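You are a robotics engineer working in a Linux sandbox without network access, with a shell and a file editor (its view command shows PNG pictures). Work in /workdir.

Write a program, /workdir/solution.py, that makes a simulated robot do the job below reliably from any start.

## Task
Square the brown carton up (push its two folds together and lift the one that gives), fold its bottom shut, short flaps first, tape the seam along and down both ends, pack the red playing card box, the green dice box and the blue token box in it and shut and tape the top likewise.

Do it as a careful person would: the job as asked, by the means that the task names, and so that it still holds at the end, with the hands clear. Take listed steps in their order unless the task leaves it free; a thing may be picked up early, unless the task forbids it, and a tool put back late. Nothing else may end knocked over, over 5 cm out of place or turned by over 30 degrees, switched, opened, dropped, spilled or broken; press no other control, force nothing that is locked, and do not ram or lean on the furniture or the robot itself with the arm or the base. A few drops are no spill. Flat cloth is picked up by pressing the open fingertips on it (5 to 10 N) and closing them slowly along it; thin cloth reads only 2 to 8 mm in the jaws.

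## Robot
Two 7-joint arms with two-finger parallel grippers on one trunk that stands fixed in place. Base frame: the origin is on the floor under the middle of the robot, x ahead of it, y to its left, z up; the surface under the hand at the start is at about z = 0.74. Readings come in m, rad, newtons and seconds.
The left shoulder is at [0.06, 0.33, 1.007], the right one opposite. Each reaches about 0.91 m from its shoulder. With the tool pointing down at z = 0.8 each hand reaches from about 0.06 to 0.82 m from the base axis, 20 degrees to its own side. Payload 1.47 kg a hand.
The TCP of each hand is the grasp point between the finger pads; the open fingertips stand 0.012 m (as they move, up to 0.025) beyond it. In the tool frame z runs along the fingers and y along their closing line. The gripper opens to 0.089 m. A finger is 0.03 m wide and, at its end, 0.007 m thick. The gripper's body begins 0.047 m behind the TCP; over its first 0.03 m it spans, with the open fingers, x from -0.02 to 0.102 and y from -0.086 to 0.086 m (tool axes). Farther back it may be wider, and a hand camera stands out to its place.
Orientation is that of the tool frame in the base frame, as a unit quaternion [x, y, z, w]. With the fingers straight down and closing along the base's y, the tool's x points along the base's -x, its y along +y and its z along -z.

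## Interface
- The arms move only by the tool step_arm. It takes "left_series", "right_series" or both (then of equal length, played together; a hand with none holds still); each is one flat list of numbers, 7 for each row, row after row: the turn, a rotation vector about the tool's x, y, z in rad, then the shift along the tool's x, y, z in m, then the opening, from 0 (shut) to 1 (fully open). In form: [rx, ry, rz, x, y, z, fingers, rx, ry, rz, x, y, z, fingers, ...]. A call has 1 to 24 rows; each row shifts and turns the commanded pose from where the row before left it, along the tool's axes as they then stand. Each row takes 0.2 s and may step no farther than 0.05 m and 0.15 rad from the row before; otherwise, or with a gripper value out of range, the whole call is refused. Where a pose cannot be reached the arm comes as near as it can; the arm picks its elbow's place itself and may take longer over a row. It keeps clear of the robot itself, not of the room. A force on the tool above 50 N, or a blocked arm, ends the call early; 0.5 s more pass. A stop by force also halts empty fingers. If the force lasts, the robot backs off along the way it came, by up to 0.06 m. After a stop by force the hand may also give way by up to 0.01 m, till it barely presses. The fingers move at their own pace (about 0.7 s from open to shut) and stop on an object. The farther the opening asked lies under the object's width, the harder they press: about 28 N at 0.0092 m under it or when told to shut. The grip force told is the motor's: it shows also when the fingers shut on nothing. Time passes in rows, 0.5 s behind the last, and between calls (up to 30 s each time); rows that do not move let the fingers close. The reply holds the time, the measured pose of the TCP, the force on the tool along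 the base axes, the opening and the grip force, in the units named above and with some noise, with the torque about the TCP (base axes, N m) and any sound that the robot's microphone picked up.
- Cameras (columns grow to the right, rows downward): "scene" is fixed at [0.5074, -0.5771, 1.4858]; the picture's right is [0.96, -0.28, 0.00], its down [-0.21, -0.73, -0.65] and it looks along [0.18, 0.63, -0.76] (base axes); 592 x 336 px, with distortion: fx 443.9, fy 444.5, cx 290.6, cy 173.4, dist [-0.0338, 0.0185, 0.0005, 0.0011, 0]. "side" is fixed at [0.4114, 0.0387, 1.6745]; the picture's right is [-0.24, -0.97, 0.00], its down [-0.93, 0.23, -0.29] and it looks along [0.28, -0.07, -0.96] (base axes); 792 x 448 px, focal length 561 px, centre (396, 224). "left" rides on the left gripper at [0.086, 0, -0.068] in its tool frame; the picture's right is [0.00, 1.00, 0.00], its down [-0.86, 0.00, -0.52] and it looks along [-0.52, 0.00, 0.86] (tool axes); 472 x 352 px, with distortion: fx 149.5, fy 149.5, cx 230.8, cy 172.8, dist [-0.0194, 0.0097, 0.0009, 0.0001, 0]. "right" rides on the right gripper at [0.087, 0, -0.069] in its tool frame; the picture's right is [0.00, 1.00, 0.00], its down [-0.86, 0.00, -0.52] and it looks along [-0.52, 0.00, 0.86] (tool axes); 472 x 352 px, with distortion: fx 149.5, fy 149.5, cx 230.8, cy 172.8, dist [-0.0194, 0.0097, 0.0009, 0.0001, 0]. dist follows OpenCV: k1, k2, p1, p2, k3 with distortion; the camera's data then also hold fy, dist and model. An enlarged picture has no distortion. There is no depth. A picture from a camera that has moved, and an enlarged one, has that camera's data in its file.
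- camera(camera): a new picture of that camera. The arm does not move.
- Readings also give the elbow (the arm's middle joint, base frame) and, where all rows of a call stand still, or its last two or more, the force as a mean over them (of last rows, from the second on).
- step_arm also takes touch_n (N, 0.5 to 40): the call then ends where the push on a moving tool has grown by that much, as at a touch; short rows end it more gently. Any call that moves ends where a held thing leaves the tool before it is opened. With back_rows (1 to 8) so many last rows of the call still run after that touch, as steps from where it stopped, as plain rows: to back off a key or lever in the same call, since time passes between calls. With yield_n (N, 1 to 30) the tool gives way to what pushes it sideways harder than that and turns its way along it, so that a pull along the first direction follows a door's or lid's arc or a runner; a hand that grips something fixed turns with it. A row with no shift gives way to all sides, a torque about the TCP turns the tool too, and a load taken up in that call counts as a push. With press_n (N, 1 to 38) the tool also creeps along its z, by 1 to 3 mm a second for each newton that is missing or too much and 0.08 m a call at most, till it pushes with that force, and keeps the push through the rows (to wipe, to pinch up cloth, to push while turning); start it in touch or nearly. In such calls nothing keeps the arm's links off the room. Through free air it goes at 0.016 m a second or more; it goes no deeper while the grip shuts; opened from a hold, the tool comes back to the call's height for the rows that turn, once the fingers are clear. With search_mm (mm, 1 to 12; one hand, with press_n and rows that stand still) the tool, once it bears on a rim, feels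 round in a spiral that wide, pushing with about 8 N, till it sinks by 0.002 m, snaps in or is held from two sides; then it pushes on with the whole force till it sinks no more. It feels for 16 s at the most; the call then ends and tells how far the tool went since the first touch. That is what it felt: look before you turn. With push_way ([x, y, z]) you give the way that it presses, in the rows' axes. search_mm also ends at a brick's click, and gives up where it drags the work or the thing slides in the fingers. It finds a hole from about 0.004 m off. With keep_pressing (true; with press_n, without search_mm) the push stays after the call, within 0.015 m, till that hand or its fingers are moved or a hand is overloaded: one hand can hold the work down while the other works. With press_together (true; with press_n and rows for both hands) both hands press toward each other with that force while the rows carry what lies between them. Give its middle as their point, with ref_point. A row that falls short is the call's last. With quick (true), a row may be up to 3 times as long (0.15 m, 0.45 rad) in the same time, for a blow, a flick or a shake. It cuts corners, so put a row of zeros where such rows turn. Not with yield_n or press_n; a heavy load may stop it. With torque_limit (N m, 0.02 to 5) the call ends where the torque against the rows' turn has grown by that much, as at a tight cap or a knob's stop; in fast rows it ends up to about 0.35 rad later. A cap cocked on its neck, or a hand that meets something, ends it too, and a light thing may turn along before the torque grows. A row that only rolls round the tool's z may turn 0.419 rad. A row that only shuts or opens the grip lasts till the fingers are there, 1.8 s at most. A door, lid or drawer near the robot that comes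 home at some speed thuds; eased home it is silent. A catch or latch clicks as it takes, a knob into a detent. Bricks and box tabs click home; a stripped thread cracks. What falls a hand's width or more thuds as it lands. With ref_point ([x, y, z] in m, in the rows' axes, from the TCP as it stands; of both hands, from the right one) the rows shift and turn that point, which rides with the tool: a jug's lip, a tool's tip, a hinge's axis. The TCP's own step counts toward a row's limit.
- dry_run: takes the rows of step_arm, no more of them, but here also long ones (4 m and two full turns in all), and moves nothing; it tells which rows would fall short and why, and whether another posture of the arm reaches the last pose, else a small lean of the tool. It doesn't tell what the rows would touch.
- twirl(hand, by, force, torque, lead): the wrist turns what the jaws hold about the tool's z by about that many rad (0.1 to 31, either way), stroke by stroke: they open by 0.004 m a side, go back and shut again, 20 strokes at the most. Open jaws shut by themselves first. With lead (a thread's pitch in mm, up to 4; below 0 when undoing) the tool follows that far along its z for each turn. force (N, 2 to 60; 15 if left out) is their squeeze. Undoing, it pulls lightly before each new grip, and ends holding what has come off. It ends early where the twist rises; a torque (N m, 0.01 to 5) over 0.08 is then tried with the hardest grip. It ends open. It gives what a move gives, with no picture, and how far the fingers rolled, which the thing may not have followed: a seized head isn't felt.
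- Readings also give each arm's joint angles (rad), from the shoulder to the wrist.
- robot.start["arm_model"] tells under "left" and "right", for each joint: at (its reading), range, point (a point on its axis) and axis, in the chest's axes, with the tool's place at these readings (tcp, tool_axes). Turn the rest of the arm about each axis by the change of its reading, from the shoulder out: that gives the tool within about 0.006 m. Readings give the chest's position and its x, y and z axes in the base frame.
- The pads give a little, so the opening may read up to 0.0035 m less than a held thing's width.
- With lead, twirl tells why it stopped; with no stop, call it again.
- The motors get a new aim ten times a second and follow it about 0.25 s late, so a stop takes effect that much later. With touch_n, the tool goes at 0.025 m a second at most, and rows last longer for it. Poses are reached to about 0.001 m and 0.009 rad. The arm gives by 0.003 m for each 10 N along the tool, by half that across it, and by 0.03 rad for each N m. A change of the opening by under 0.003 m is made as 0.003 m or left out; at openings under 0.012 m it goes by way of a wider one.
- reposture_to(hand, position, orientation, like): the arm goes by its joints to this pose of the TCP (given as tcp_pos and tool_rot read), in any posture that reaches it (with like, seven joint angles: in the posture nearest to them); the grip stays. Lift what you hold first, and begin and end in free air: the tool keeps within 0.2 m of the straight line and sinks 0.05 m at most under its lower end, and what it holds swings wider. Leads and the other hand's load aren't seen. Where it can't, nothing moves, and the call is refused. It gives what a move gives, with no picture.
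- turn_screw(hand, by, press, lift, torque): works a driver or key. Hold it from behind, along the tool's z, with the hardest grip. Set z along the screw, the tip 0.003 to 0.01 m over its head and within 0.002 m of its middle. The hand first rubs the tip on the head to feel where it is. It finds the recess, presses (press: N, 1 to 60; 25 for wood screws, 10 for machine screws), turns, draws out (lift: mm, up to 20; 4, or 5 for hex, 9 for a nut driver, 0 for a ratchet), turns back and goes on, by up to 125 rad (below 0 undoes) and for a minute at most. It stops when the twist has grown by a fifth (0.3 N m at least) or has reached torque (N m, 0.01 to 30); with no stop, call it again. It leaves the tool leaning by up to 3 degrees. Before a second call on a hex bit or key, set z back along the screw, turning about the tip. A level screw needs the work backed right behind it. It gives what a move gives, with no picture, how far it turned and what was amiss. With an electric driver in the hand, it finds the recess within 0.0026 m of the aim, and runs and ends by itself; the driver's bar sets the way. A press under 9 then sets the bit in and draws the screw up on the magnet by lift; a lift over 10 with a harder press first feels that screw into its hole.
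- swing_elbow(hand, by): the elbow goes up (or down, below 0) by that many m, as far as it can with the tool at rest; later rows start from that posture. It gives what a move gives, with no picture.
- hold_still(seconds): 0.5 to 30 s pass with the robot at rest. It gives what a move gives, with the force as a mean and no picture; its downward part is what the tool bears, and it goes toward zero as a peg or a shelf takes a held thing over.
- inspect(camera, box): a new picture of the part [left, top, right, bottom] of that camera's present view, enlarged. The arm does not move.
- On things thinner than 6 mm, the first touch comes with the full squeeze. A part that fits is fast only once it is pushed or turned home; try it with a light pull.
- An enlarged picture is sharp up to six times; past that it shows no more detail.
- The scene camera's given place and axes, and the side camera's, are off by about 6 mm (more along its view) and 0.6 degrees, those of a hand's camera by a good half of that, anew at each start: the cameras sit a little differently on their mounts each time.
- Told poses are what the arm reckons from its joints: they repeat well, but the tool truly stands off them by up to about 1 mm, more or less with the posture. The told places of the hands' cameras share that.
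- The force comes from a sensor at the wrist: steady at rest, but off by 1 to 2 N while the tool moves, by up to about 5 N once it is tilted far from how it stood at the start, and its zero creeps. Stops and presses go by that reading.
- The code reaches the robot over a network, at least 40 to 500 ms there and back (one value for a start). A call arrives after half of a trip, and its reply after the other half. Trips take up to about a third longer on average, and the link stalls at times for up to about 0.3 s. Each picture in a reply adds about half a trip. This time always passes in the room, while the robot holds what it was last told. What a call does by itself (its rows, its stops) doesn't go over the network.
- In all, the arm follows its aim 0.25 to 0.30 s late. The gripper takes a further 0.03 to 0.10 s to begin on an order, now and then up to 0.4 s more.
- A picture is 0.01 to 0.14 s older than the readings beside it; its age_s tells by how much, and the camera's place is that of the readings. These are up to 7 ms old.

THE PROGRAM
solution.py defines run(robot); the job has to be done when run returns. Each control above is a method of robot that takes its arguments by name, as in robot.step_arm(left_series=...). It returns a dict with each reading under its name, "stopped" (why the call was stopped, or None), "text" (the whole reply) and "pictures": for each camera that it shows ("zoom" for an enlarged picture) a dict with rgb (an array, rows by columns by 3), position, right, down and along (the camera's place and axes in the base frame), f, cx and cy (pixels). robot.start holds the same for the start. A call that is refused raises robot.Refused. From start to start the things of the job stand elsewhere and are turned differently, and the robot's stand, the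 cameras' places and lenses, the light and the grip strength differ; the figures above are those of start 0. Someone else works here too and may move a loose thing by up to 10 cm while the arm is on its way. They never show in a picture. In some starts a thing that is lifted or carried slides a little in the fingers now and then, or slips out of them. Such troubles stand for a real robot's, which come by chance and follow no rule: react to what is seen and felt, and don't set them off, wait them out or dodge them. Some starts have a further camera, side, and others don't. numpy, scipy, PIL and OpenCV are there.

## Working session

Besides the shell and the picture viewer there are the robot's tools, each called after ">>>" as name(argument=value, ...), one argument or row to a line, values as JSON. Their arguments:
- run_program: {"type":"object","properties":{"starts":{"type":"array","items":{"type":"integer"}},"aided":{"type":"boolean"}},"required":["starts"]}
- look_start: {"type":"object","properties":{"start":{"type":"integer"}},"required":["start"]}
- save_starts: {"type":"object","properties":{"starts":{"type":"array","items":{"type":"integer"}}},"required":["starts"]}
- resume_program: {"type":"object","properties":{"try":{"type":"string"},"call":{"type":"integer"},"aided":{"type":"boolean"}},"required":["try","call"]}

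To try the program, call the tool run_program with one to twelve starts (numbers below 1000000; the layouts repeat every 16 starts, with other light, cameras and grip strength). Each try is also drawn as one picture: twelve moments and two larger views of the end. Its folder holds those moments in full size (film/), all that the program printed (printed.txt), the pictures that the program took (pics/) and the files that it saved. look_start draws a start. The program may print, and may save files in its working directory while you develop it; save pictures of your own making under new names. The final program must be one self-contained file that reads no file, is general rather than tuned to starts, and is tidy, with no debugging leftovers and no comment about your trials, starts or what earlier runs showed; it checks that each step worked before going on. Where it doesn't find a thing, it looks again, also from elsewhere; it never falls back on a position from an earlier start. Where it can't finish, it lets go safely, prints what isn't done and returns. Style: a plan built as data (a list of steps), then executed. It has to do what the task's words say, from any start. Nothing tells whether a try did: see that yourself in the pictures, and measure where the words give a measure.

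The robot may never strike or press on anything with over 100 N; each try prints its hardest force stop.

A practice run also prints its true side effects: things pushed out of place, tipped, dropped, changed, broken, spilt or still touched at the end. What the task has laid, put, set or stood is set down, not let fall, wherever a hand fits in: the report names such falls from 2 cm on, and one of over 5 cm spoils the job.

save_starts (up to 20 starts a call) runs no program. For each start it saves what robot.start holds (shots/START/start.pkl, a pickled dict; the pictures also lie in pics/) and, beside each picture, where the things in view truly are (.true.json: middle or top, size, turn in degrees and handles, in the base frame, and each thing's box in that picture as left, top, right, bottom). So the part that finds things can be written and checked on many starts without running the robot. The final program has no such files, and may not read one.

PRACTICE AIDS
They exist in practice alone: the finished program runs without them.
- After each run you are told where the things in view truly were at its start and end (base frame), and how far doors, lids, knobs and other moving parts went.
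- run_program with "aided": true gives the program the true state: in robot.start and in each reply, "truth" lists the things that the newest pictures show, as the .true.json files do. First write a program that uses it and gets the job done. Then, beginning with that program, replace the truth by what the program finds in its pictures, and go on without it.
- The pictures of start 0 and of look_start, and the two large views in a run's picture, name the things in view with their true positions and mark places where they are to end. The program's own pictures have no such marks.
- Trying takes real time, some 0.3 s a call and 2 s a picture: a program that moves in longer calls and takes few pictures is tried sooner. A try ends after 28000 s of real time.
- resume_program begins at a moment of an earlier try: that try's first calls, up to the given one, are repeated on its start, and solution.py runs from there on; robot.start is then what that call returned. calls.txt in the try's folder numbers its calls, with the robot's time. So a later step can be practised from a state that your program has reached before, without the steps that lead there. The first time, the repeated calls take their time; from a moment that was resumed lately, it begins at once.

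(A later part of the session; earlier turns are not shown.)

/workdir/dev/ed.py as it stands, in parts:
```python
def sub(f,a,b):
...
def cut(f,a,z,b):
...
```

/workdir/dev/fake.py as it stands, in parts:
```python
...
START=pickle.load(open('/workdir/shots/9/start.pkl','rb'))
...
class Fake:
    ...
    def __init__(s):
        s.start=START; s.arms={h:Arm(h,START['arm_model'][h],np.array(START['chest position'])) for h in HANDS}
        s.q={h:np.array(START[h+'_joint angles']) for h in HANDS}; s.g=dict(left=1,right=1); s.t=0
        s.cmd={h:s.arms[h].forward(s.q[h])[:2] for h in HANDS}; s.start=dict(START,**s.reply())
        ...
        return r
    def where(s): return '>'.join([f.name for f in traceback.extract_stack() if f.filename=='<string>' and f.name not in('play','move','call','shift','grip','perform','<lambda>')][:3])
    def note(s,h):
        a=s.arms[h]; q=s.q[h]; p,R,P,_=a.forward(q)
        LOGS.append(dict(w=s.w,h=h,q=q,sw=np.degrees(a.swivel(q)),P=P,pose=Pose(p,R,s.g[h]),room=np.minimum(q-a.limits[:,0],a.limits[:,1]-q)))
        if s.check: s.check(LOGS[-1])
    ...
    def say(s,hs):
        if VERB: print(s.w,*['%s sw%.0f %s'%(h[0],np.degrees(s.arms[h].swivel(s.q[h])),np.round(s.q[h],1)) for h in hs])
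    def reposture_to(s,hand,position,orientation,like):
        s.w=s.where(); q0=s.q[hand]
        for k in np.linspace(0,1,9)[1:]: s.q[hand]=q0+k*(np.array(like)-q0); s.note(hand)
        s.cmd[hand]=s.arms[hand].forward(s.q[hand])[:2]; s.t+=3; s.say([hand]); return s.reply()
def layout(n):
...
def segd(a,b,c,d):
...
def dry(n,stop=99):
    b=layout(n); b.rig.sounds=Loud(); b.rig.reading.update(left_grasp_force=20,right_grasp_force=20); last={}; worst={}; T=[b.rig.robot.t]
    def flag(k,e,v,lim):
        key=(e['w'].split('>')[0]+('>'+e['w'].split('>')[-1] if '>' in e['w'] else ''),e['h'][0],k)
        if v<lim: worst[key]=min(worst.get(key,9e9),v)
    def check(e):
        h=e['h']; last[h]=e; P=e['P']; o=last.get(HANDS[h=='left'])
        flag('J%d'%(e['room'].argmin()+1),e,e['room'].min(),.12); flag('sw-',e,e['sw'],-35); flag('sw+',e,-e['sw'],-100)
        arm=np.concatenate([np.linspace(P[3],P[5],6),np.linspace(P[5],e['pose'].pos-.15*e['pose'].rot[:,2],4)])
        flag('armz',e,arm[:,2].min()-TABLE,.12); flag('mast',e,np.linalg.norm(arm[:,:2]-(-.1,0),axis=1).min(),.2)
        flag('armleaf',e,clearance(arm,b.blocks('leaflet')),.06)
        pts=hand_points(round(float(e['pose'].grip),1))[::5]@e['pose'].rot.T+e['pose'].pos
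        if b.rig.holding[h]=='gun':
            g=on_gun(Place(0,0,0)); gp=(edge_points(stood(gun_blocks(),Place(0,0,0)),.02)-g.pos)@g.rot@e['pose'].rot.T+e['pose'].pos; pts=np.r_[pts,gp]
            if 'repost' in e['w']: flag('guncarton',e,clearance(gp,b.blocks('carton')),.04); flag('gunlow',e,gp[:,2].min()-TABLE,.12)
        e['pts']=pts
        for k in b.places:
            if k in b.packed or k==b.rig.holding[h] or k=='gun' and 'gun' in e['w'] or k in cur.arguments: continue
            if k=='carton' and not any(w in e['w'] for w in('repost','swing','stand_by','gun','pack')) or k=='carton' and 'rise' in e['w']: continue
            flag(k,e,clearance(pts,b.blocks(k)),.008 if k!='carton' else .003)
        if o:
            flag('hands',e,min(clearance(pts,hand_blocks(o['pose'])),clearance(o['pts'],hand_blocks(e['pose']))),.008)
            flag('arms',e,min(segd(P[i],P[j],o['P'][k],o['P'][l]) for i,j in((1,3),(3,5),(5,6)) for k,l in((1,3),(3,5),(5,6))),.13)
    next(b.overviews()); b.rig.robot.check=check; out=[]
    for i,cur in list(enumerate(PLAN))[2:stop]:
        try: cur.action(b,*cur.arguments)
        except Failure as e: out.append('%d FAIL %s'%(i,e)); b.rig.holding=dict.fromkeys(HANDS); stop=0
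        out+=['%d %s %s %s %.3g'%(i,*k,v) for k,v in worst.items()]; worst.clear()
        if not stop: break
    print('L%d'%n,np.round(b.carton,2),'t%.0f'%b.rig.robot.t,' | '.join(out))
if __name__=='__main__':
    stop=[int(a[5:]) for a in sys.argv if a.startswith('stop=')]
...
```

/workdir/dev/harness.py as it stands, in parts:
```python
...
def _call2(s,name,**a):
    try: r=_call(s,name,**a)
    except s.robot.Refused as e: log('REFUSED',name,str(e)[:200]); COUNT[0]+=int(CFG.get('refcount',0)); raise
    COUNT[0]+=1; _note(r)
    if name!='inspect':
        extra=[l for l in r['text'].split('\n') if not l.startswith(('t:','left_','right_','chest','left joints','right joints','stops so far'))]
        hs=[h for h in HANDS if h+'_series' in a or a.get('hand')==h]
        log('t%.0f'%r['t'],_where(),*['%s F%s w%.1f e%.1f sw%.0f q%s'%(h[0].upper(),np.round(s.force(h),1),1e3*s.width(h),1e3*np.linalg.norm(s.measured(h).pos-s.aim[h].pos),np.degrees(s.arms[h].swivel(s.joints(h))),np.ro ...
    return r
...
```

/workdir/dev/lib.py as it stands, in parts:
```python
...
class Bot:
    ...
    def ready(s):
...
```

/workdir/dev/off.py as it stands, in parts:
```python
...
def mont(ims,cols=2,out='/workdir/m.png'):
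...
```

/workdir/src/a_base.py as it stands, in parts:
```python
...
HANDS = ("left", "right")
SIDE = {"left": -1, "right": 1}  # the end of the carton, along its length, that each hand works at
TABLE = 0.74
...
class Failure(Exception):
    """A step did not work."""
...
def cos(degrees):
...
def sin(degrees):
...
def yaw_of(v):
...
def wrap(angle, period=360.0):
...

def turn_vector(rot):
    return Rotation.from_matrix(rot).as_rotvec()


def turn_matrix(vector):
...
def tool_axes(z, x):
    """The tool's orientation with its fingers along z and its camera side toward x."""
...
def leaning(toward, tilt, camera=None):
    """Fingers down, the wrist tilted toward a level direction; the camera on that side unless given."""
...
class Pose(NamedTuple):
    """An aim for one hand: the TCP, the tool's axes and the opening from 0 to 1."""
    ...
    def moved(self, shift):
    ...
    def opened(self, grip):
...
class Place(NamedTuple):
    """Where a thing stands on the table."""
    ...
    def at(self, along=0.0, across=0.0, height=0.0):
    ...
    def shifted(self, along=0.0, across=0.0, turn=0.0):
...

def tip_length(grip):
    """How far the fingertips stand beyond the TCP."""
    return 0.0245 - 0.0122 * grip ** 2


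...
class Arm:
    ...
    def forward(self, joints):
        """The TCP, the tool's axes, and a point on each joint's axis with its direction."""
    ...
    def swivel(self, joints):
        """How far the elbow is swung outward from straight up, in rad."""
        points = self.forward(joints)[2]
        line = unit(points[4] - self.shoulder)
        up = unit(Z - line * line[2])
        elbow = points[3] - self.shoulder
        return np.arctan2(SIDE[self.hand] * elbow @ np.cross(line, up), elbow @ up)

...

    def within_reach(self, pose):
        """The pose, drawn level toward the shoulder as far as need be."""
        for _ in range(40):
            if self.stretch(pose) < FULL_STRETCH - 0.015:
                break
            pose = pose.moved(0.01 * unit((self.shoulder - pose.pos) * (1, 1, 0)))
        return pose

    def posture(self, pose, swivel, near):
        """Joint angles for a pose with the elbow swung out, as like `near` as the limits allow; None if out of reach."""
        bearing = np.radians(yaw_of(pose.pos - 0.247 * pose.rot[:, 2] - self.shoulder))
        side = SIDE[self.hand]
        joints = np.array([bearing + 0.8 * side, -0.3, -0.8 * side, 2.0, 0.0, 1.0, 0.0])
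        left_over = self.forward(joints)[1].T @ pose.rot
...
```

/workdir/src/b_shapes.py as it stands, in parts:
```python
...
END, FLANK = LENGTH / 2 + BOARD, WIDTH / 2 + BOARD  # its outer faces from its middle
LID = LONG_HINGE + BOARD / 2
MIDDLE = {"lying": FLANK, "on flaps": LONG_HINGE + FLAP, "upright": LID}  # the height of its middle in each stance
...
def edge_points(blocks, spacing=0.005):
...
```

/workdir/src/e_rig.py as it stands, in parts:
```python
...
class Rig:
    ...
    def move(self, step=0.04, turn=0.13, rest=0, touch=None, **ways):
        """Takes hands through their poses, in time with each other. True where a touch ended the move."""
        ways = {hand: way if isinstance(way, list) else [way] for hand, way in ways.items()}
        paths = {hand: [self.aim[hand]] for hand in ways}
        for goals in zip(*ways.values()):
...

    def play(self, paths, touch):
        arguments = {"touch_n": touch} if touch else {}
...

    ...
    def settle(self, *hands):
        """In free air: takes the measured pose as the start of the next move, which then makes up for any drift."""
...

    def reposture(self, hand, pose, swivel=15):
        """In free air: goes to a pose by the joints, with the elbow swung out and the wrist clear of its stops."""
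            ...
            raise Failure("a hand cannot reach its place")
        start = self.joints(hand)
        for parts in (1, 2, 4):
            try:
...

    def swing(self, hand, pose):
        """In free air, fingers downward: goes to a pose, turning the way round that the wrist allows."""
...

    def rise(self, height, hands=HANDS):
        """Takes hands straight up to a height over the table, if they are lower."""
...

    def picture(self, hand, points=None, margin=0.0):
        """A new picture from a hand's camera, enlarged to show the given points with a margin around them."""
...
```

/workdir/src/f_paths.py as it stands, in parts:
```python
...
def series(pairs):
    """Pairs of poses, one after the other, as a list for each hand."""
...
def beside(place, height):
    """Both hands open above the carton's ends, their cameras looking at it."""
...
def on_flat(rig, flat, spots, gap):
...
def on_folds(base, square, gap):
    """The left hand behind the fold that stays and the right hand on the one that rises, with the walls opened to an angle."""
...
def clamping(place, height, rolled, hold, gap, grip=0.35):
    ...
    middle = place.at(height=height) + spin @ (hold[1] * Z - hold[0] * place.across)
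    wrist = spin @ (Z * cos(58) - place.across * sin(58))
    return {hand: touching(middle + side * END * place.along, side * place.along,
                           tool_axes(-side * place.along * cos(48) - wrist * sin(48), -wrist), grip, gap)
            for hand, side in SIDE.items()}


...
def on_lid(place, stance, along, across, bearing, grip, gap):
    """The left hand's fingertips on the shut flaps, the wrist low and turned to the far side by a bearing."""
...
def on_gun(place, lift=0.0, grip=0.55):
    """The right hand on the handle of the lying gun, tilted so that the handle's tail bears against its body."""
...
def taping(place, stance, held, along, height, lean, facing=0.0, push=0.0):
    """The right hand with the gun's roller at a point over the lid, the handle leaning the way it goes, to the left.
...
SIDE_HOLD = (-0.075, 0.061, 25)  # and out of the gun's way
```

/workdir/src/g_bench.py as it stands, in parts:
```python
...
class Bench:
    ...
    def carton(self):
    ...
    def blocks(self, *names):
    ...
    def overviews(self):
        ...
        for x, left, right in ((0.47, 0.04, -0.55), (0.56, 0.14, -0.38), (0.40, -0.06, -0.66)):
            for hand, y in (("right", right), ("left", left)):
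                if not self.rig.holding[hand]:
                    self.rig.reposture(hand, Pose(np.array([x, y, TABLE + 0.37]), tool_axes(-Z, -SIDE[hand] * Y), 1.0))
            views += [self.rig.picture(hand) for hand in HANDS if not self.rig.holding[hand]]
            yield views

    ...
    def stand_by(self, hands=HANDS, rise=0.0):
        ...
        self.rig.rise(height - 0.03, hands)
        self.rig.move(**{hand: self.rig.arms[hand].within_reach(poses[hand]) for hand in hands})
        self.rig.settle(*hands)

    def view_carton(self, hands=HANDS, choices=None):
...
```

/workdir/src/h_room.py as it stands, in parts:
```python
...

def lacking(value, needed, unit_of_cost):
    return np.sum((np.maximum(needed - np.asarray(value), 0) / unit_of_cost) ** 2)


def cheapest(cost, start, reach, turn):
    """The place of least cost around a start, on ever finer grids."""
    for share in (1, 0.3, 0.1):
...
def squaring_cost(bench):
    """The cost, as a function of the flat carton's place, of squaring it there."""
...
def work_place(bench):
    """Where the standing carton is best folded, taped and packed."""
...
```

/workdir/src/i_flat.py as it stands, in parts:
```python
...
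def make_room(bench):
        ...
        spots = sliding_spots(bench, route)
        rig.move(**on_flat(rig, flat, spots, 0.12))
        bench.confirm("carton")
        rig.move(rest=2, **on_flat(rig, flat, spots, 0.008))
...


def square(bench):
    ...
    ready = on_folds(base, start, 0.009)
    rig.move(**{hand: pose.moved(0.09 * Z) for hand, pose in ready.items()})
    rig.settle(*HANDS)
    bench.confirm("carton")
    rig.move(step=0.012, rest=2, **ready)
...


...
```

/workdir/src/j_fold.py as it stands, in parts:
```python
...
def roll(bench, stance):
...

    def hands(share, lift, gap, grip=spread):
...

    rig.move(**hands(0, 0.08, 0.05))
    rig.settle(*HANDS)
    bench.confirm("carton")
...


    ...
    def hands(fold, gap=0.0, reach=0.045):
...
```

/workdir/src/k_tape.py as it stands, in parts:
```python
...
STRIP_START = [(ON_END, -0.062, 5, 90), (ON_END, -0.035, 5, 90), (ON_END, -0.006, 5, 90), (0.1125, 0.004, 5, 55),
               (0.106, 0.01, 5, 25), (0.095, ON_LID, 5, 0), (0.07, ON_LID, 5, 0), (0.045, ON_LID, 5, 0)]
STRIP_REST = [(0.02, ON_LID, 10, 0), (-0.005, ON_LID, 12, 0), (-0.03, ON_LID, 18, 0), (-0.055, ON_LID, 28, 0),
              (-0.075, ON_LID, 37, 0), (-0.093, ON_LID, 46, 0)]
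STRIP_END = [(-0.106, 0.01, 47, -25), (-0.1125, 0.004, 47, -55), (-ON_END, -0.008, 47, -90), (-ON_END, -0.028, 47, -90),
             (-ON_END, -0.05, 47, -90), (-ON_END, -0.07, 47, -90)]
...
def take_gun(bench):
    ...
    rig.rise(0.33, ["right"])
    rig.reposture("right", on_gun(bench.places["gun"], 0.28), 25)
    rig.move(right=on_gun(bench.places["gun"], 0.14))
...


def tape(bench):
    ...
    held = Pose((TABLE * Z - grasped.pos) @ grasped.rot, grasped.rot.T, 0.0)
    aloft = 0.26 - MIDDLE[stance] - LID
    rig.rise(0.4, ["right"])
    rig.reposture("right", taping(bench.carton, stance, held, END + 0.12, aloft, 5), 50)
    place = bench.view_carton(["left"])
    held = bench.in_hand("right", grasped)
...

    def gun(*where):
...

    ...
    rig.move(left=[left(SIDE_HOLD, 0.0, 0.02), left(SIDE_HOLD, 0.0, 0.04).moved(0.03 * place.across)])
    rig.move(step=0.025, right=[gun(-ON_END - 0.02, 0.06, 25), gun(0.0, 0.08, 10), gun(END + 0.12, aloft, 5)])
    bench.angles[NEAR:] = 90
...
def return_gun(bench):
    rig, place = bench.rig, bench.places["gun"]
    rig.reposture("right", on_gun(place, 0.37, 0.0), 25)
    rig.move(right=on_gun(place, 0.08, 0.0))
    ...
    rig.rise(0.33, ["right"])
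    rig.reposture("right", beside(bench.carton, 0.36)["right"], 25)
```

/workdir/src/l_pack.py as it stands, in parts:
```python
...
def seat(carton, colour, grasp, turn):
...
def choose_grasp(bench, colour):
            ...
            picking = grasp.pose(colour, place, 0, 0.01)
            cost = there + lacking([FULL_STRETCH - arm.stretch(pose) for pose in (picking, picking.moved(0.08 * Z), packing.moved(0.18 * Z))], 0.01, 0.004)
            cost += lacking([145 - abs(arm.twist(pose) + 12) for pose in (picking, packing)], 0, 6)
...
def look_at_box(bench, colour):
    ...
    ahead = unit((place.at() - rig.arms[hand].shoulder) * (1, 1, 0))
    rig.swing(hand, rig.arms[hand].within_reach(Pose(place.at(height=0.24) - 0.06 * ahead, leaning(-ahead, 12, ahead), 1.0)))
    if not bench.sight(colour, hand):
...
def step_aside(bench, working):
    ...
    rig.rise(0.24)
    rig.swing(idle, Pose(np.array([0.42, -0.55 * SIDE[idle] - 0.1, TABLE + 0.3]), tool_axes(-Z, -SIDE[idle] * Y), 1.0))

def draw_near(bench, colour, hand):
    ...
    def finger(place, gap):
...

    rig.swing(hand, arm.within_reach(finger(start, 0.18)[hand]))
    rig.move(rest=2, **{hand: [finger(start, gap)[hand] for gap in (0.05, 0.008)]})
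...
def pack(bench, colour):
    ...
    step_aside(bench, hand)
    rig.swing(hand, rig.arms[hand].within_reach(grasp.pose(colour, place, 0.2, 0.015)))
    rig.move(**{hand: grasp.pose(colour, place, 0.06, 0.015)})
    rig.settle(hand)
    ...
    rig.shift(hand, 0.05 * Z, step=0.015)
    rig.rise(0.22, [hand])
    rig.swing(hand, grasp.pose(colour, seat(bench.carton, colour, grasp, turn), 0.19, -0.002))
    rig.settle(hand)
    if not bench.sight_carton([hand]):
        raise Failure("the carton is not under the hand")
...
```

```bash
cd /workdir/dev; python - <<'E'
from ed import *
cut('a_base.py','    def posture(self, pose, swivel, near):',None,'''    def postures(self, pose, swivel):
        """The sets of joint angles that give a pose with the elbow swung out by an angle."""
        bearing = np.radians(yaw_of(pose.pos - 0.247 * pose.rot[:, 2] - self.shoulder))
        side, found = SIDE[self.hand], []
        for wrist in (1.0, -1.0):
            joints = np.array([bearing + 0.8 * side, -0.3, -0.8 * side, 2.0, 0.0, wrist, 0.0])
            left_over = self.forward(joints)[1].T @ pose.rot
            joints[6] = np.arctan2(left_over[1, 0] - left_over[0, 1], left_over[0, 0] + left_over[1, 1])
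            joints = self.solve(joints, pose, swivel)
            if joints is not None:
                twin = np.r_[joints[:3] * (1, -1, 1) + (np.pi, 0, np.pi), joints[3:]]
                found += [each for each in wrap(np.array([joints, twin]), 2 * np.pi) if self.room(each).min() > 0.02]
        return found

    def solve(self, joints, pose, swivel=None):
        """The nearest joint angles for a pose, within their limits unless a swivel is asked for; None if there are none."""
        for _ in range(40):
            pos, rot, points, axes = self.forward(joints)
            error = np.r_[pose.pos - pos, 0.3 * turn_vector(pose.rot @ rot.T)]
            jacobian = np.vstack([np.cross(axes, pos - points).T, 0.3 * axes.T])
            if swivel is not None:
                swung = self.swivel(joints)
                error = np.r_[error, 0.1 * np.radians(swivel - swung)]
                swing = [np.radians(self.swivel(joints + 1e-4 * joint) - swung) * 1e3 for joint in np.eye(7)[:4]]
                jacobian = np.vstack([jacobian, swing + [0.0] * 3])
            if np.linalg.norm(error) < 5e-4:
                return joints
            change = jacobian.T @ np.linalg.solve(jacobian @ jacobian.T + 1e-4 * np.eye(len(error)), error)
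            joints = joints + change * min(1.0, 0.3 / np.abs(change).max())
            if swivel is None:
                joints = np.clip(joints, *self.limits.T)
        return None

    def room(self, joints):
        return np.minimum(joints - self.limits[:, 0], self.limits[:, 1] - joints)

    def effort(self, joints, path):
        """The cost of following a path from a posture: for joints that near their stops or race, and for an elbow astray."""
        track = [joints]
        for pose in path:
            track.append(self.solve(track[-1], pose))
            if track[-1] is None:
                return np.inf
        swivels = [self.swivel(each) for each in track]
        return (lacking(self.room(np.array(track)).min(0), (0.6, 0.3, 0.6, 0.3, 0.9, 0.3, 0.2), 0.15)
                + lacking([min(swivels) + 12, 70 - max(swivels)], 0, 12) + lacking(0.5, np.abs(np.diff(track, axis=0)).max(), 0.2))
''')
sub('a_base.py','''        """How far the elbow is swung outward from straight up, in rad."""''','''        """How far the elbow is swung outward from straight up."""''')
sub('a_base.py','return np.arctan2(SIDE[self.hand] * elbow @ np.cross(line, up), elbow @ up)','return np.degrees(np.arctan2(SIDE[self.hand] * elbow @ np.cross(line, up), elbow @ up))')
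sub('h_room.py','''def lacking(value, needed, unit_of_cost):
    return np.sum((np.maximum(needed - np.asarray(value), 0) / unit_of_cost) ** 2)


''','')
sub('a_base.py','''def turn_vector(rot):''','''def lacking(value, needed, unit_of_cost):
    """The cost of values that fall short of what is needed."""
    return np.sum((np.maximum(needed - np.asarray(value), 0) / unit_of_cost) ** 2)


def turn_vector(rot):''')
sub('a_base.py','''def tip_length(grip):''','''def subdivided(starts, ways, step, turn):
    """For each hand, the poses from its start through its way, in short rows that keep the hands in time."""
    paths = {hand: [starts[hand]] for hand in ways}
    for goals in zip(*ways.values()):
        legs = [(path, path[-1], goal.pos - path[-1].pos, turn_vector(path[-1].rot.T @ goal.rot), goal.grip)
                for path, goal in zip(paths.values(), goals)]
        count = int(np.ceil(max(max(np.linalg.norm(shift) / step, np.linalg.norm(twist) / turn, 1.0)
                                for _, _, shift, twist, _ in legs) - 1e-6))
        for path, start, shift, twist, grip in legs:
            path += [Pose(start.pos + shift * share, start.rot @ turn_matrix(twist * share), grip)
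                     for share in np.arange(1, count + 1) / count]
    return {hand: path[1:] for hand, path in paths.items()}


def tip_length(grip):''')
sub('a_base.py','''    def within_reach(self, pose):''','''    def way_round(self, start, goal):
        """Poses from one with the fingers downward to another, turning the way round that the wrist allows."""
        turn = np.radians(wrap(yaw_of(goal.pos - self.shoulder) - yaw_of(start.pos - self.shoulder))
                          - SIDE[self.hand] * (self.twist(goal) - self.twist(start))) * Z
        lean = turn_vector((turn_matrix(turn) @ start.rot).T @ goal.rot)
        return [Pose(start.pos + share * (goal.pos - start.pos), turn_matrix(share * turn) @ start.rot @ turn_matrix(share * lean), goal.grip)
                for share in (1 / 3, 2 / 3, 1)]

    def within_reach(self, pose):''')
cut('e_rig.py','        paths = {hand: [self.aim[hand]] for hand in ways}','    def play','''        return self.play({hand: path + path[-1:] * rest for hand, path in subdivided(self.aim, ways, step, turn).items()}, touch)

''')
cut('e_rig.py','    def reposture(','        start = self.joints(hand)\n        for parts','''    def approach(self, **ways):
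        """In free air: takes hands to the first poses of their ways, in postures from which the arms follow the rest with ease."""
        for hand, way in ways.items():
            arm, joints = self.arms[hand], self.joints(hand)
            lead = subdivided(self.aim, {hand: arm.way_round(self.aim[hand], way[0])}, 0.08, 0.25)[hand]
            path = subdivided({hand: way[0]}, {hand: way}, 0.08, 0.25)[hand]
            options = [(arm.effort(joints, lead + path), ())]
            if options[0][0] > 2:
                options += [(1 + arm.effort(start, path) + 0.15 * np.sum((start - joints)[:6] ** 2) + ((swivel - 30) / 40) ** 2, tuple(start))
                            for swivel in (0, 20, 40, 60) for start in arm.postures(way[0], swivel)]
            effort, start = min(options)
            if effort == np.inf:
                raise Failure("a hand cannot reach its place")
            if start:
                self.reposture(hand, way[0], np.array(start))
        self.move(**{hand: self.arms[hand].way_round(self.aim[hand], way[0]) for hand, way in ways.items()})
        self.settle(*ways)

    def reposture(self, hand, pose, joints):
        """Goes to a pose by the joints, if need be in stages."""
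        arm = self.arms[hand]
''')
cut('e_rig.py','    def swing(','    def rise(','')
sub('g_bench.py','''            for hand, y in (("right", right), ("left", left)):
                if not self.rig.holding[hand]:
                    self.rig.reposture(hand, Pose(np.array([x, y, TABLE + 0.37]), tool_axes(-Z, -SIDE[hand] * Y), 1.0))
            views += [self.rig.picture(hand) for hand in HANDS if not self.rig.holding[hand]]
''','''            ways = {hand: [Pose(np.array([x, y, TABLE + 0.37]), tool_axes(-Z, -SIDE[hand] * Y), 1.0)]
                    for hand, y in zip(HANDS, (left, right)) if not self.rig.holding[hand]}
            self.rig.approach(**ways)
            views += [self.rig.picture(hand) for hand in ways]
''')
sub('g_bench.py','''        self.rig.move(**{hand: self.rig.arms[hand].within_reach(poses[hand]) for hand in hands})
        self.rig.settle(*hands)
''','''        self.rig.approach(**{hand: [self.rig.arms[hand].within_reach(poses[hand])] for hand in hands})
''')
sub('i_flat.py','''        rig.move(**on_flat(rig, flat, spots, 0.12))
''','''        rig.approach(**series([on_flat(rig, flat, spots, 0.14)] + [on_flat(rig, place, spots, 0) for place in route]))
''')
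sub('i_flat.py','''    rig.move(**{hand: pose.moved(0.09 * Z) for hand, pose in ready.items()})
    rig.settle(*HANDS)
''','''    rig.approach(**{hand: [pose.moved(0.13 * Z), pose, on_folds(base, 90, 0)[hand]] for hand, pose in ready.items()})
''')
sub('j_fold.py','''    rig.move(**hands(0, 0.08, 0.05))
''','''    rig.approach(**series([hands(0, 0.17, 0.06)] + [hands(share, 0, 0) for share in np.linspace(0, 1, 7)]))
    rig.move(**hands(0, 0.07, 0.05))
''')
sub('f_paths.py','cos(58) - place.across * sin(58)','cos(50) - place.across * sin(50)')
sub('f_paths.py','cos(48) - wrist * sin(48)','cos(42) - wrist * sin(42)')
sub('k_tape.py','''rig.reposture("right", on_gun(bench.places["gun"], 0.28), 25)''','''rig.approach(right=[on_gun(bench.places["gun"], lift) for lift in (0.28, 0)])''')
sub('k_tape.py','''    aloft = 0.26 - MIDDLE[stance] - LID
    rig.rise(0.4, ["right"])
    rig.reposture("right", taping(bench.carton, stance, held, END + 0.12, aloft, 5), 50)
''','''    ready = taping(bench.carton.shifted(END + 0.12, 0, -20), "on flaps", held, 0, 0.1, 5)
    rig.rise(0.4, ["right"])
    rig.approach(right=[ready] + [taping(bench.carton, stance, held, *where) for where in STRIP_START + STRIP_REST + STRIP_END])
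''')
sub('k_tape.py','gun(END + 0.12, aloft, 5)]','ready]')
sub('k_tape.py','''rig.reposture("right", on_gun(place, 0.37, 0.0), 25)''','''rig.approach(right=[on_gun(place, lift, 0.0) for lift in (0.37, 0)])''')
sub('k_tape.py','''rig.reposture("right", beside(bench.carton, 0.36)["right"], 25)''','''rig.approach(right=[beside(bench.carton, 0.33)["right"]])''')
sub('l_pack.py','''rig.swing(hand, rig.arms[hand].within_reach(Pose(place.at(height=0.24) - 0.06 * ahead, leaning(-ahead, 12, ahead), 1.0)))''','''rig.approach(**{hand: [rig.arms[hand].within_reach(Pose(place.at(height=0.25) - 0.06 * ahead, leaning(-ahead, 12, ahead), 1.0))]})''')
sub('l_pack.py','''rig.swing(idle, Pose(np.array([0.42, -0.55 * SIDE[idle] - 0.1, TABLE + 0.3]), tool_axes(-Z, -SIDE[idle] * Y), 1.0))''','''rig.approach(**{idle: [Pose(np.array([0.45, -0.48 * SIDE[idle] - 0.12, TABLE + 0.33]), tool_axes(-Z, -SIDE[idle] * Y), 1.0)]})''')
sub('l_pack.py','''rig.swing(hand, arm.within_reach(finger(start, 0.18)[hand]))''','''rig.approach(**{hand: [arm.within_reach(finger(start, 0.2)[hand]), finger(start, 0)[hand], finger(goal, 0)[hand]]})''')
sub('l_pack.py','''    rig.swing(hand, rig.arms[hand].within_reach(grasp.pose(colour, place, 0.2, 0.015)))
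''','''    above = rig.arms[hand].within_reach(grasp.pose(colour, place, 0.21, 0.015))
    over = grasp.pose(colour, seat(bench.carton, colour, grasp, turn), 0.2, -0.002)
    rig.approach(**{hand: [above, grasp.pose(colour, place), above, *rig.arms[hand].way_round(above, over)]})
''')
sub('l_pack.py','''    rig.rise(0.22, [hand])
    rig.swing(hand, grasp.pose(colour, seat(bench.carton, colour, grasp, turn), 0.19, -0.002))
    rig.settle(hand)
''','''    rig.move(**{hand: above.opened(shut.grip)})
    rig.approach(**{hand: [over, over.moved(-0.2 * Z)]})
''')
sub('l_pack.py','cost = there + lacking(','cost = there + 2 * (hand == "right") + lacking(')
E
sed -i 's/np.degrees(a.swivel(q))/a.swivel(q)/; s/np.degrees(s.arms\[h\].swivel(s.q\[h\]))/s.arms[h].swivel(s.q[h])/' fake.py; sed -i 's/np.degrees(s.arms\[h\].swivel(s.joints(h)))/s.arms[h].swivel(s.joints(h))/' harness.py
python - <<'E'
s=open('/workdir/dev/fake.py').read()
s=s.replace("s.w=s.where(); q0=s.q[hand]","s.w=s.where(); q0=s.q[hand]; s.rep.append(s.w.split('>')[0][:6]+hand[0].upper())").replace("s.start=START;","s.start=START; s.rep=[];").replace("'t%.0f'%b.rig.robot.t,","'t%.0f'%b.rig.robot.t,'rep',','.join(b.rig.robot.rep),'\\n   ',").replace("not in('play','move','call','shift','grip','perform','<lambda>')][:3]","not in('play','move','call','shift','grip','perform','<lambda>')]").replace("('repost','swing','stand_by'","('repost','approach','stand_by'")
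open('/workdir/dev/fake.py','w').write(s)
E
export OMP_NUM_THREADS=1; time (python fake.py 0 1 2 3 4 5 6 7 > /tmp/a.txt & python fake.py 8 9 10 11 12 13 14 15 > /tmp/b.txt; wait); cat /tmp/a.txt /tmp/b.txt | sed 's/[0-9]* fold_long_flaps . hands [-0-9.]* | //g; s/[0-9]* spread_flaps . hands [-0-9.]* | //g'
```

```text
L0 [  0.52  -0.15 -83.8 ] t500 rep rollL,tapeR,returnR,rollL,rollL,rollR,packL,tapeR,returnR 
    3 square l green 0.0069 | 4 roll>reposture l green 0.00639 | 8 tape>roll_along r arms 0.112 | 8 tape r arms 0.128 | 13 pack l carton -0.00167 | 19 tape>roll_along r arms 0.107
L1 [  0.5   -0.19 -83.8 ] t507 rep rollL,rollR,take_gR,rollL,rollL,rollR,take_gR,returnR 
    8 tape>roll_along r arms 0.129 | 11 roll l green 0.00199 | 13 pack l carton -0.00173 | 14 pack l carton 0.00215 | 19 tape>roll_along r arms 0.0986 | 19 tape>roll_along r mast 0.2 | 19 tape r arms 0.127
L2 [  0.49  -0.1  -76.6 ] t513 rep rollL,rollL,tapeL,rollL,rollR,rollL,rollR,spreadR,tapeR,returnR 
    3 square l blue -0.0053 | 4 roll l J5 0.0634 | 5 fold_short_flaps l J1 0.0951 | 8 tape>roll_along r arms 0.111 | 10 roll>reposture l carton -0.00173 | 11 roll l blue 0.00446 | 13 pack l carton -0.00166 | 19 tape>roll_along r arms 0.127
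L3 [  0.48  -0.28 -91.  ] t511 rep rollL,tapeR,rollL,returnR 
    13 pack r carton -0.00166 | 17 fold_long_flaps r hands -0.00528
   SHORT fold_short_flaps left [ 3.1 -0.7 -2.1  1.7 -0.6  0.9  2.9]
L4 [  0.49  -0.18 -81.4 ] t91 rep rollL 
    5 FAIL a hand cannot reach its place | 5 fold_short_flaps l J1 0
L5 [  0.46  -0.32 -91.  ] t521 rep squareR,rollL,tapeR,rollL,fold_sL,returnR 
    8 tape r J7 0 | 8 tape>roll_along r J7 0.12 | 11 roll r gun -0.00878 | 11 roll l red 0.00764 | 13 pack r carton -0.00167 | 17 fold_long_flaps r hands -0.00525
L6 [  0.49  -0.27 -89.8 ] t520 rep rollL,take_gR,rollL,rollR,packR,packL,fold_sL 
    8 tape>roll_along r arms 0.127 | 11 roll l green -0.00123 | 13 pack r carton -0.00167 | 15 pack l carton -0.00134 | 17 fold_long_flaps r hands -0.00523
   SHORT spread_flaps left [ 0.8  1.   0.9  1.1 -0.7  1.   3.1]
L7 [  0.36  -0.4  -95.8 ] t278 rep rollL,rollR,rollR,take_gR,tapeR,rollL,rollR 
    2 make_room l green 0.00321 | 3 square l green -0.0109 | 3 square>break_folds l green 0.00608 | 8 tape>reposture r J7 0.0992 | 8 tape>approach r J7 0.0994 | 8 tape>roll_along r J7 0 | 8 tape>roll_along r sw- -96.4 | 8 tape>roll_along r mast 0.12 | 8 tape r J7 0.00499 | 8 tape r sw- -96.1 | 8 tape r mast 0.123 | 11 roll r gun -0.0137 | 12 FAIL a hand cannot reach its place | 12 spread_flaps r arms 0.13 | 12 spread_flaps l J7 0
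L8 [  0.51  -0.24 -88.6 ] t510 rep tapeR,rollL,rollL,rollR,packL,packR,tapeR 
    3 square l red 0.0006 | 8 tape>roll_along r arms 0.0719 | 8 tape r arms 0.0919 | 8 tape l arms 0.0977 | 10 roll>reposture l carton -0.00117 | 13 pack r carton -0.00166 | 17 fold_long_flaps l J7 0.042 | 19 tape r J7 0.067
L9 [  0.51  -0.19 -85.  ] t497 rep rollL,tapeR,returnR,rollL,rollL,rollR,take_gR,tapeR 
    8 tape>roll_along r arms 0.118 | 11 roll r gun 0.00395 | 13 pack l carton -0.00166 | 14 pack l carton 0.00214 | 19 tape>roll_along r arms 0.0856 | 19 tape r arms 0.114 | 19 tape l arms 0.124
L10 [  0.48  -0.24 -87.4 ] t526 rep rollL,tapeR,rollL,rollL,packR,packL,tapeR 
    13 pack r carton -0.00166 | 19 tape r J7 0.00885 | 19 tape>roll_along r arms 0.0957 | 19 tape r arms 0.123
L11 [  0.5   -0.24 -87.4 ] t286 rep make_rR,take_gR,returnR,rollL,rollL 
    8 tape>roll_along r arms 0.0751 | 8 tape r arms 0.0967 | 8 tape l arms 0.103 | 10 roll>reposture l carton -0.00163 | 13 FAIL a hand cannot reach its place
L12 [  0.49  -0.18 -81.4 ] t512 rep make_rR,rollL,take_gR,tapeR,returnR,rollL,rollR,rollL,rollR,take_gR,tapeR,returnR 
    8 tape r J7 0.0714 | 11 roll r gun -0.000412 | 11 roll l green 0.00461 | 13 pack l carton -0.00167 | 19 tape>roll_along r arms 0.128
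L13 [  0.5   -0.24 -87.4 ] t517 rep rollR,rollL,rollL 
    2 make_room r J4 0.0681 | 3 square l green 0.00715 | 4 roll r J4 0.0825 | 8 tape>roll_along r arms 0.0685 | 8 tape r arms 0.0902 | 8 tape l arms 0.0972 | 10 roll>reposture l carton -0.00139 | 11 roll r gun -0.0114 | 11 roll l green 0.00778 | 13 pack l carton -0.00148 | 17 fold_long_flaps r hands -0.0053
L14 [  0.49  -0.18 -81.4 ] t503 rep rollL,take_gR,tapeR,returnR,rollL,rollL,tapeR 
    4 roll>reposture l carton -0.000602 | 8 tape r J7 0.0714 | 8 tape>roll_along r arms 0.124 | 11 roll r gun 0.00362 | 13 pack l carton -0.00166 | 17 fold_long_flaps r hands -0.00529
L15 [  0.52  -0.21 -88.6 ] t284 rep make_rR,take_gR,tapeR,returnR,returnR,rollL,rollL 
    8 tape>roll_along r arms 0.0632 | 8 tape r arms 0.0837 | 8 tape l arms 0.0898 | 10 roll>reposture l carton -0.00169 | 11 roll r gun -0.00516 | 13 FAIL a hand cannot reach its place
real	1m19.397s
user	2m29.871s
sys	0m0.728s
```

```bash
cd /workdir/dev; cat > plot.py <<'E'
from fake import *
def top(b,extra=(),k=330):
    im=np.full((int(.85*k),int(1.3*k),3),255,np.uint8); px=lambda p:(int((0.4-p[1])*k),int((1.05-p[0])*k))
    cv2.line(im,px(b.front.at(0,-1)),px(b.front.at(0,b.leftmost)),(0,0,0)); cv2.line(im,px(b.front.at(0,b.leftmost)),px(b.front.at(.6,b.leftmost)),(200,200,200))
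    for n in b.places:
        for p in edge_points(b.blocks(n),.006): cv2.circle(im,px(p),0,dict(red=(0,0,255),green=(0,160,0),blue=(255,0,0),gun=(120,0,160),carton=(90,150,200)).get(n,(170,170,170)))
    for pl,(a,c),col in extra: cv2.polylines(im,[np.array([px(pl.at(i*a,j*c)) for i,j in((1,1),(1,-1),(-1,-1),(-1,1))])],True,col)
    for y in(.33,0,-.33): cv2.circle(im,px((.5,y)),2,(0,0,0))
    return im
if __name__=='__main__':
    ims=[]
    for n in range(16):
        b=layout(n); g=cheapest(squaring_cost(b),Place(0.5,-0.25,-90),0.18,24); w=work_place(b); ims.append(top(b,[(g,(.17,.116),(255,120,0)),(w,(END,FLANK),(0,0,255))])); cv2.putText(ims[-1],'%d  %.2f %.2f %.0f'%(n,*w),(5,15),0,.45,(0,0,0))
    mont(ims,4)
E
python plot.py
```

```text
(no output)
```

View /workdir/m.png

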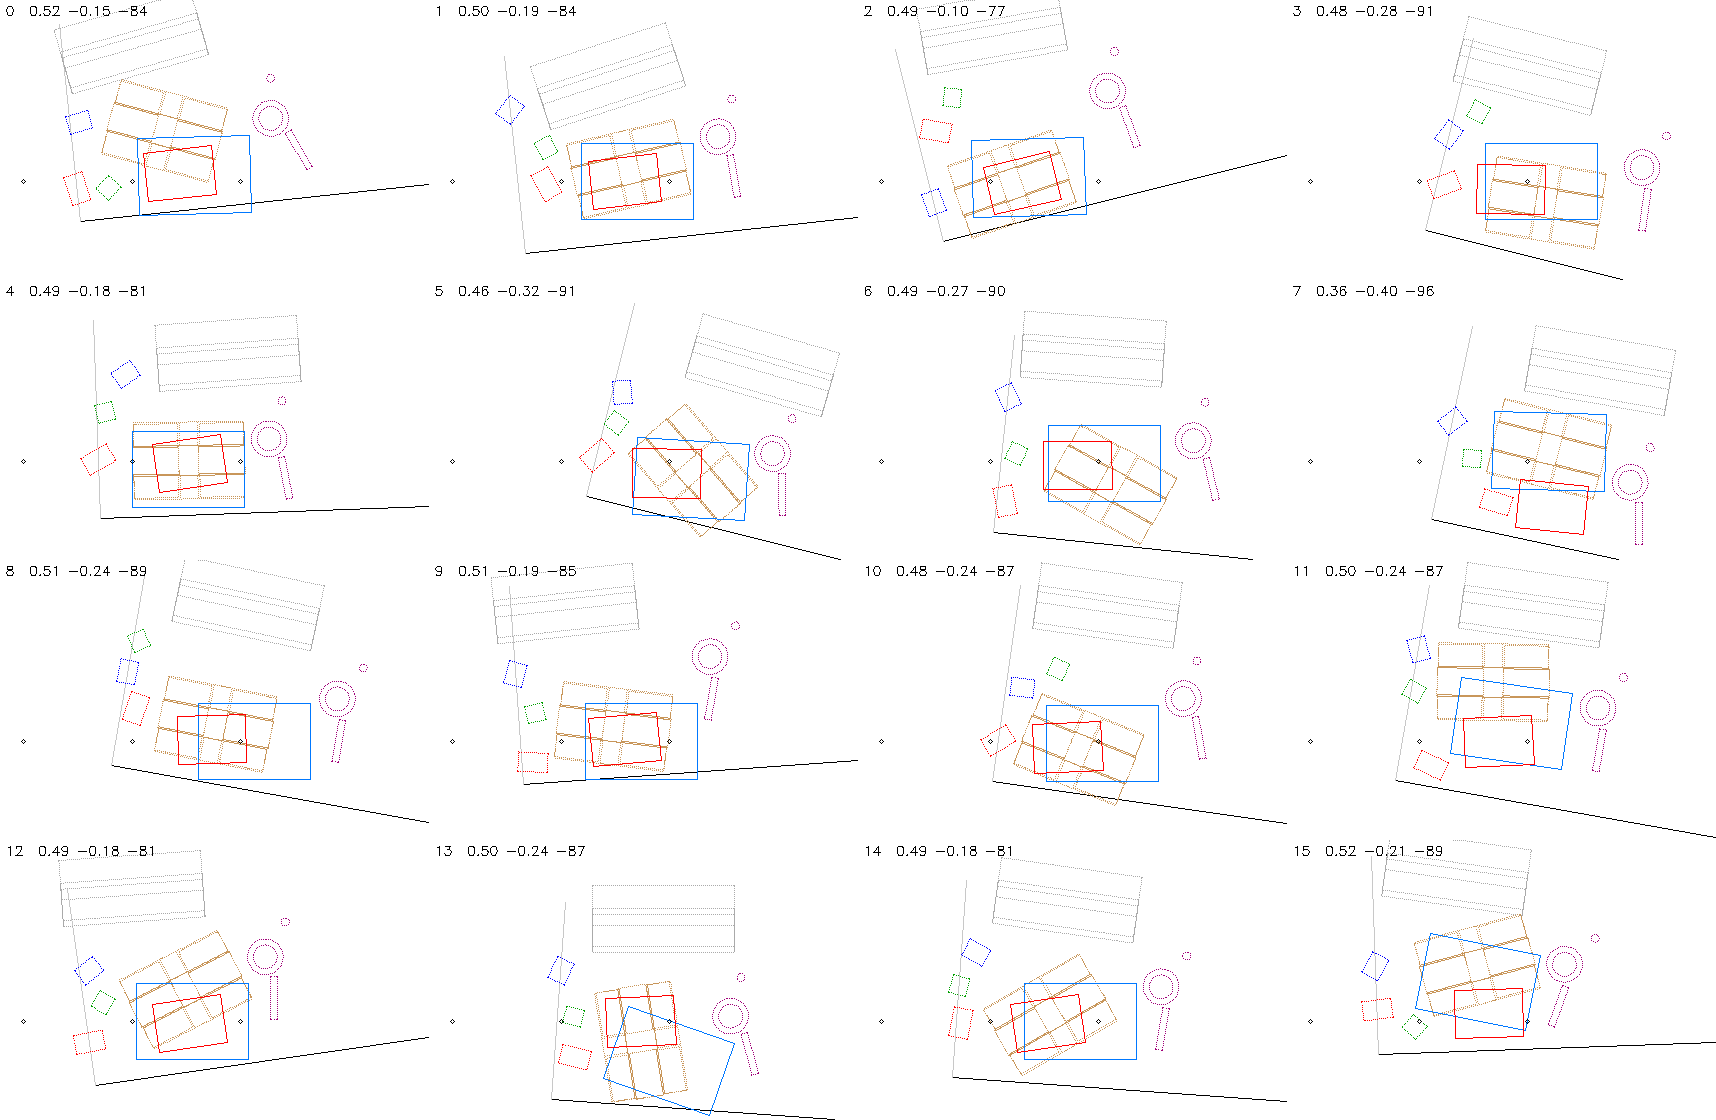

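```bash
cd /workdir/dev; cat > /tmp/ts.py <<'E'
import sys; sys.path.insert(0,'/workdir/dev')
from fake import *
A=Fake().arms; g=on_gun(Place(0,0,0)); held=Pose((TABLE*Z-g.pos)@g.rot,g.rot.T,0.)
def track(arm,q,way):
    Q=[q]
    for p in subdivided({0:way[0]},{0:way},.05,.2)[0]:
        Q.append(arm.solve(Q[-1],p))
        if Q[-1] is None: return None
    return np.array(Q)
def dist(ql,qr):
    P=A['left'].forward(ql)[2]; O=A['right'].forward(qr)[2]
    return min(segd(P[i],P[j],O[k],O[l]) for i,j in((1,3),(3,5),(5,6)) for k,l in((1,3),(3,5),(5,6)))
for x,y in ((.5,-.1),(.46,-.18),(.5,-.18),(.54,-.18),(.46,-.25),(.5,-.25),(.46,-.32),(.5,-.32)):
  for dy in (-6,0,8,16):
    c=Place(x,y,0.8*yaw_of(Place(x,y,0).at()-A['right'].shoulder)-97+dy); out=''
    for st in('on flaps','upright'):
        way=[taping(c.shifted(END+.12,0,-20),'on flaps',held,0,.1,5)]+[taping(c,st,held,*w) for w in STRIP_START+STRIP_REST+STRIP_END]
        T=[track(A['right'],q,way) for q in A['right'].postures(way[0],50)[:1]]
        if not T or T[0] is None: out+=' | no right'; continue
        Q=T[0]; P=A['right'].forward(Q[-1])[2]
        out+=' | J7 %.2f sw %3.0f mast %.2f L:'%(Q[:,6].min(),A['right'].swivel(Q[-1]),np.linalg.norm(np.linspace(P[3],P[5],6)[:,:2]-(-.1,0),axis=1).min())
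        for sw in(20,50,80):
            ql=A['left'].postures(on_lid(c,st,*SIDE_HOLD,0,0),sw); out+=' %.3f'%dist(ql[0],Q[-1]) if ql else '   -  '
    print(np.round(c,2),out)
E
python /tmp/ts.py
```

```text
[  0.5   -0.1  -80.93]  | J7 -2.33 sw -19 mast 0.22 L: 0.129 0.143 0.165 | J7 -2.27 sw -24 mast 0.20 L: 0.150 0.150 0.165
[  0.5   -0.1  -74.93]  | J7 -2.41 sw -14 mast 0.22 L: 0.145 0.162 0.190 | J7 -2.39 sw -18 mast 0.21 L: 0.161 0.167 0.188
[  0.5   -0.1  -66.93]  | J7 -2.61 sw  -8 mast 0.24 L: 0.161 0.184 0.219 | J7 -2.56 sw -12 mast 0.22 L: 0.177 0.184 0.217
[  0.5   -0.1  -58.93]  | J7 -2.81 sw  -2 mast 0.24 L: 0.176 0.205 0.242 | J7 -2.73 sw  -6 mast 0.24 L: 0.189 0.199 0.242
[  0.46  -0.18 -86.56]  | J7 -2.43 sw  -1 mast 0.28 L: 0.129 0.147 0.170 | J7 -2.41 sw  -3 mast 0.27 L: 0.147 0.153 0.169
[  0.46  -0.18 -80.56]  | J7 -2.57 sw   0 mast 0.27 L: 0.147 0.166 0.195 | J7 -2.53 sw  -1 mast 0.27 L: 0.160 0.171 0.194
[  0.46  -0.18 -72.56]  | J7 -2.76 sw   1 mast 0.25 L: 0.164 0.189 0.224 | J7 -2.69 sw   1 mast 0.26 L: 0.178 0.187 0.222
[  0.46  -0.18 -64.56]  | J7 -2.95 sw  -1 mast 0.24 L: 0.178 0.211 0.246 | J7 -2.89 sw   1 mast 0.25 L: 0.188 0.205 0.245
[  0.5   -0.18 -87.95]  | J7 -2.36 sw  -8 mast 0.27 L: 0.111 0.127 0.146 | J7 -2.35 sw -12 mast 0.26 L: 0.128 0.136 0.146
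[  0.5   -0.18 -81.95]  | J7 -2.50 sw  -5 mast 0.27 L: 0.132 0.151 0.174 | J7 -2.47 sw  -8 mast 0.26 L: 0.147 0.155 0.173
[  0.5   -0.18 -73.95]  | J7 -2.70 sw  -2 mast 0.27 L: 0.153 0.178 0.208 | J7 -2.63 sw  -4 mast 0.27 L: 0.165 0.178 0.206
[  0.5   -0.18 -65.95]  | J7 -2.90 sw  -0 mast 0.27 L: 0.172 0.199 0.237 | J7 -2.82 sw  -1 mast 0.27 L: 0.180 0.197 0.235
[  0.54  -0.18 -89.12]  | J7 -2.34 sw -20 mast 0.25 L: 0.088 0.101 0.115 | J7 -2.30 sw -24 mast 0.23 L: 0.106 0.111 0.117
[  0.54  -0.18 -83.12]  | J7 -2.45 sw -14 mast 0.26 L: 0.112 0.132 0.151 | J7 -2.43 sw -19 mast 0.24 L: 0.129 0.140 0.152
[  0.54  -0.18 -75.12]  | J7 -2.65 sw  -7 mast 0.28 L: 0.142 0.163 0.189 | J7 -2.59 sw -12 mast 0.26 L: 0.153 0.166 0.187
[  0.54  -0.18 -67.12]  | J7 -2.86 sw  -2 mast 0.29 L: 0.162 0.189 0.221 | J7 -2.78 sw  -6 mast 0.28 L: 0.172 0.187 0.218
[  0.46  -0.25 -93.96]  | J7 -2.52 sw   2 mast 0.31 L: 0.103 0.120 0.137 | J7 -2.49 sw   2 mast 0.31 L: 0.118 0.128 0.138
[  0.46  -0.25 -87.96]  | J7 -2.66 sw   2 mast 0.30 L: 0.127 0.148 0.170 | J7 -2.61 sw   3 mast 0.31 L: 0.141 0.152 0.168
[  0.46  -0.25 -79.96]  | J7 -2.85 sw   0 mast 0.28 L: 0.151 0.177 0.206 | J7 -2.78 sw   2 mast 0.29 L: 0.161 0.178 0.203
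[  0.46  -0.25 -71.96]  | J7 -3.04 sw  -3 mast 0.27 L: 0.171 0.199 0.235 | J7 -2.99 sw   0 mast 0.27 L: 0.178 0.196 0.233
[  0.5   -0.25 -94.76]  | J7 -2.43 sw  -4 mast 0.31 L: 0.079 0.092 0.104 | J7 -2.41 sw  -6 mast 0.30 L: 0.092 0.101 0.106
[  0.5   -0.25 -88.76]  | J7 -2.57 sw  -2 mast 0.31 L: 0.107 0.127 0.145 | J7 -2.53 sw  -3 mast 0.30 L: 0.122 0.134 0.145
[  0.5   -0.25 -80.76]  | J7 -2.77 sw  -0 mast 0.30 L: 0.140 0.162 0.186 | J7 -2.69 sw  -1 mast 0.30 L: 0.149 0.164 0.184
[  0.5   -0.25 -72.76]  | J7 -2.97 sw  -0 mast 0.29 L: 0.161 0.189 0.219 | J7 -2.90 sw   0 mast 0.30 L: 0.169 0.187 0.217
[   0.46   -0.32 -101.87]  | J7 -2.59 sw   3 mast 0.34 L:   -     -     -   | J7 -2.55 sw   4 mast 0.35 L:   -     -     -  
[  0.46  -0.32 -95.87]  | J7 -2.73 sw   2 mast 0.33 L: 0.087 0.102 0.114 | J7 -2.67 sw   4 mast 0.34 L: 0.099 0.109 0.117
[  0.46  -0.32 -87.87]  | J7 -2.92 sw  -1 mast 0.31 L: 0.127 0.150 0.169 | J7 -2.86 sw   2 mast 0.32 L: 0.137 0.152 0.168
[  0.46  -0.32 -79.87]  | J7 -3.05 sw  -4 mast 0.29 L: 0.154 0.182 0.208 | J7 -3.05 sw  -1 mast 0.30 L: 0.160 0.181 0.205
[   0.5    -0.32 -101.97]  | J7 -2.49 sw  -2 mast 0.33 L:   -     -     -   | J7 -2.46 sw  -4 mast 0.33 L:   -     -     -  
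[  0.5   -0.32 -95.97]  | J7 -2.63 sw  -0 mast 0.33 L:   -     -     -   | J7 -2.58 sw  -2 mast 0.33 L:   -     -     -  
[  0.5   -0.32 -87.97]  | J7 -2.83 sw   0 mast 0.33 L: 0.109 0.128 0.142 | J7 -2.75 sw  -0 mast 0.33 L: 0.117 0.132 0.143
[  0.5   -0.32 -79.97]  | J7 -3.02 sw  -1 mast 0.32 L: 0.144 0.168 0.190 | J7 -2.97 sw   0 mast 0.32 L: 0.150 0.169 0.188
```

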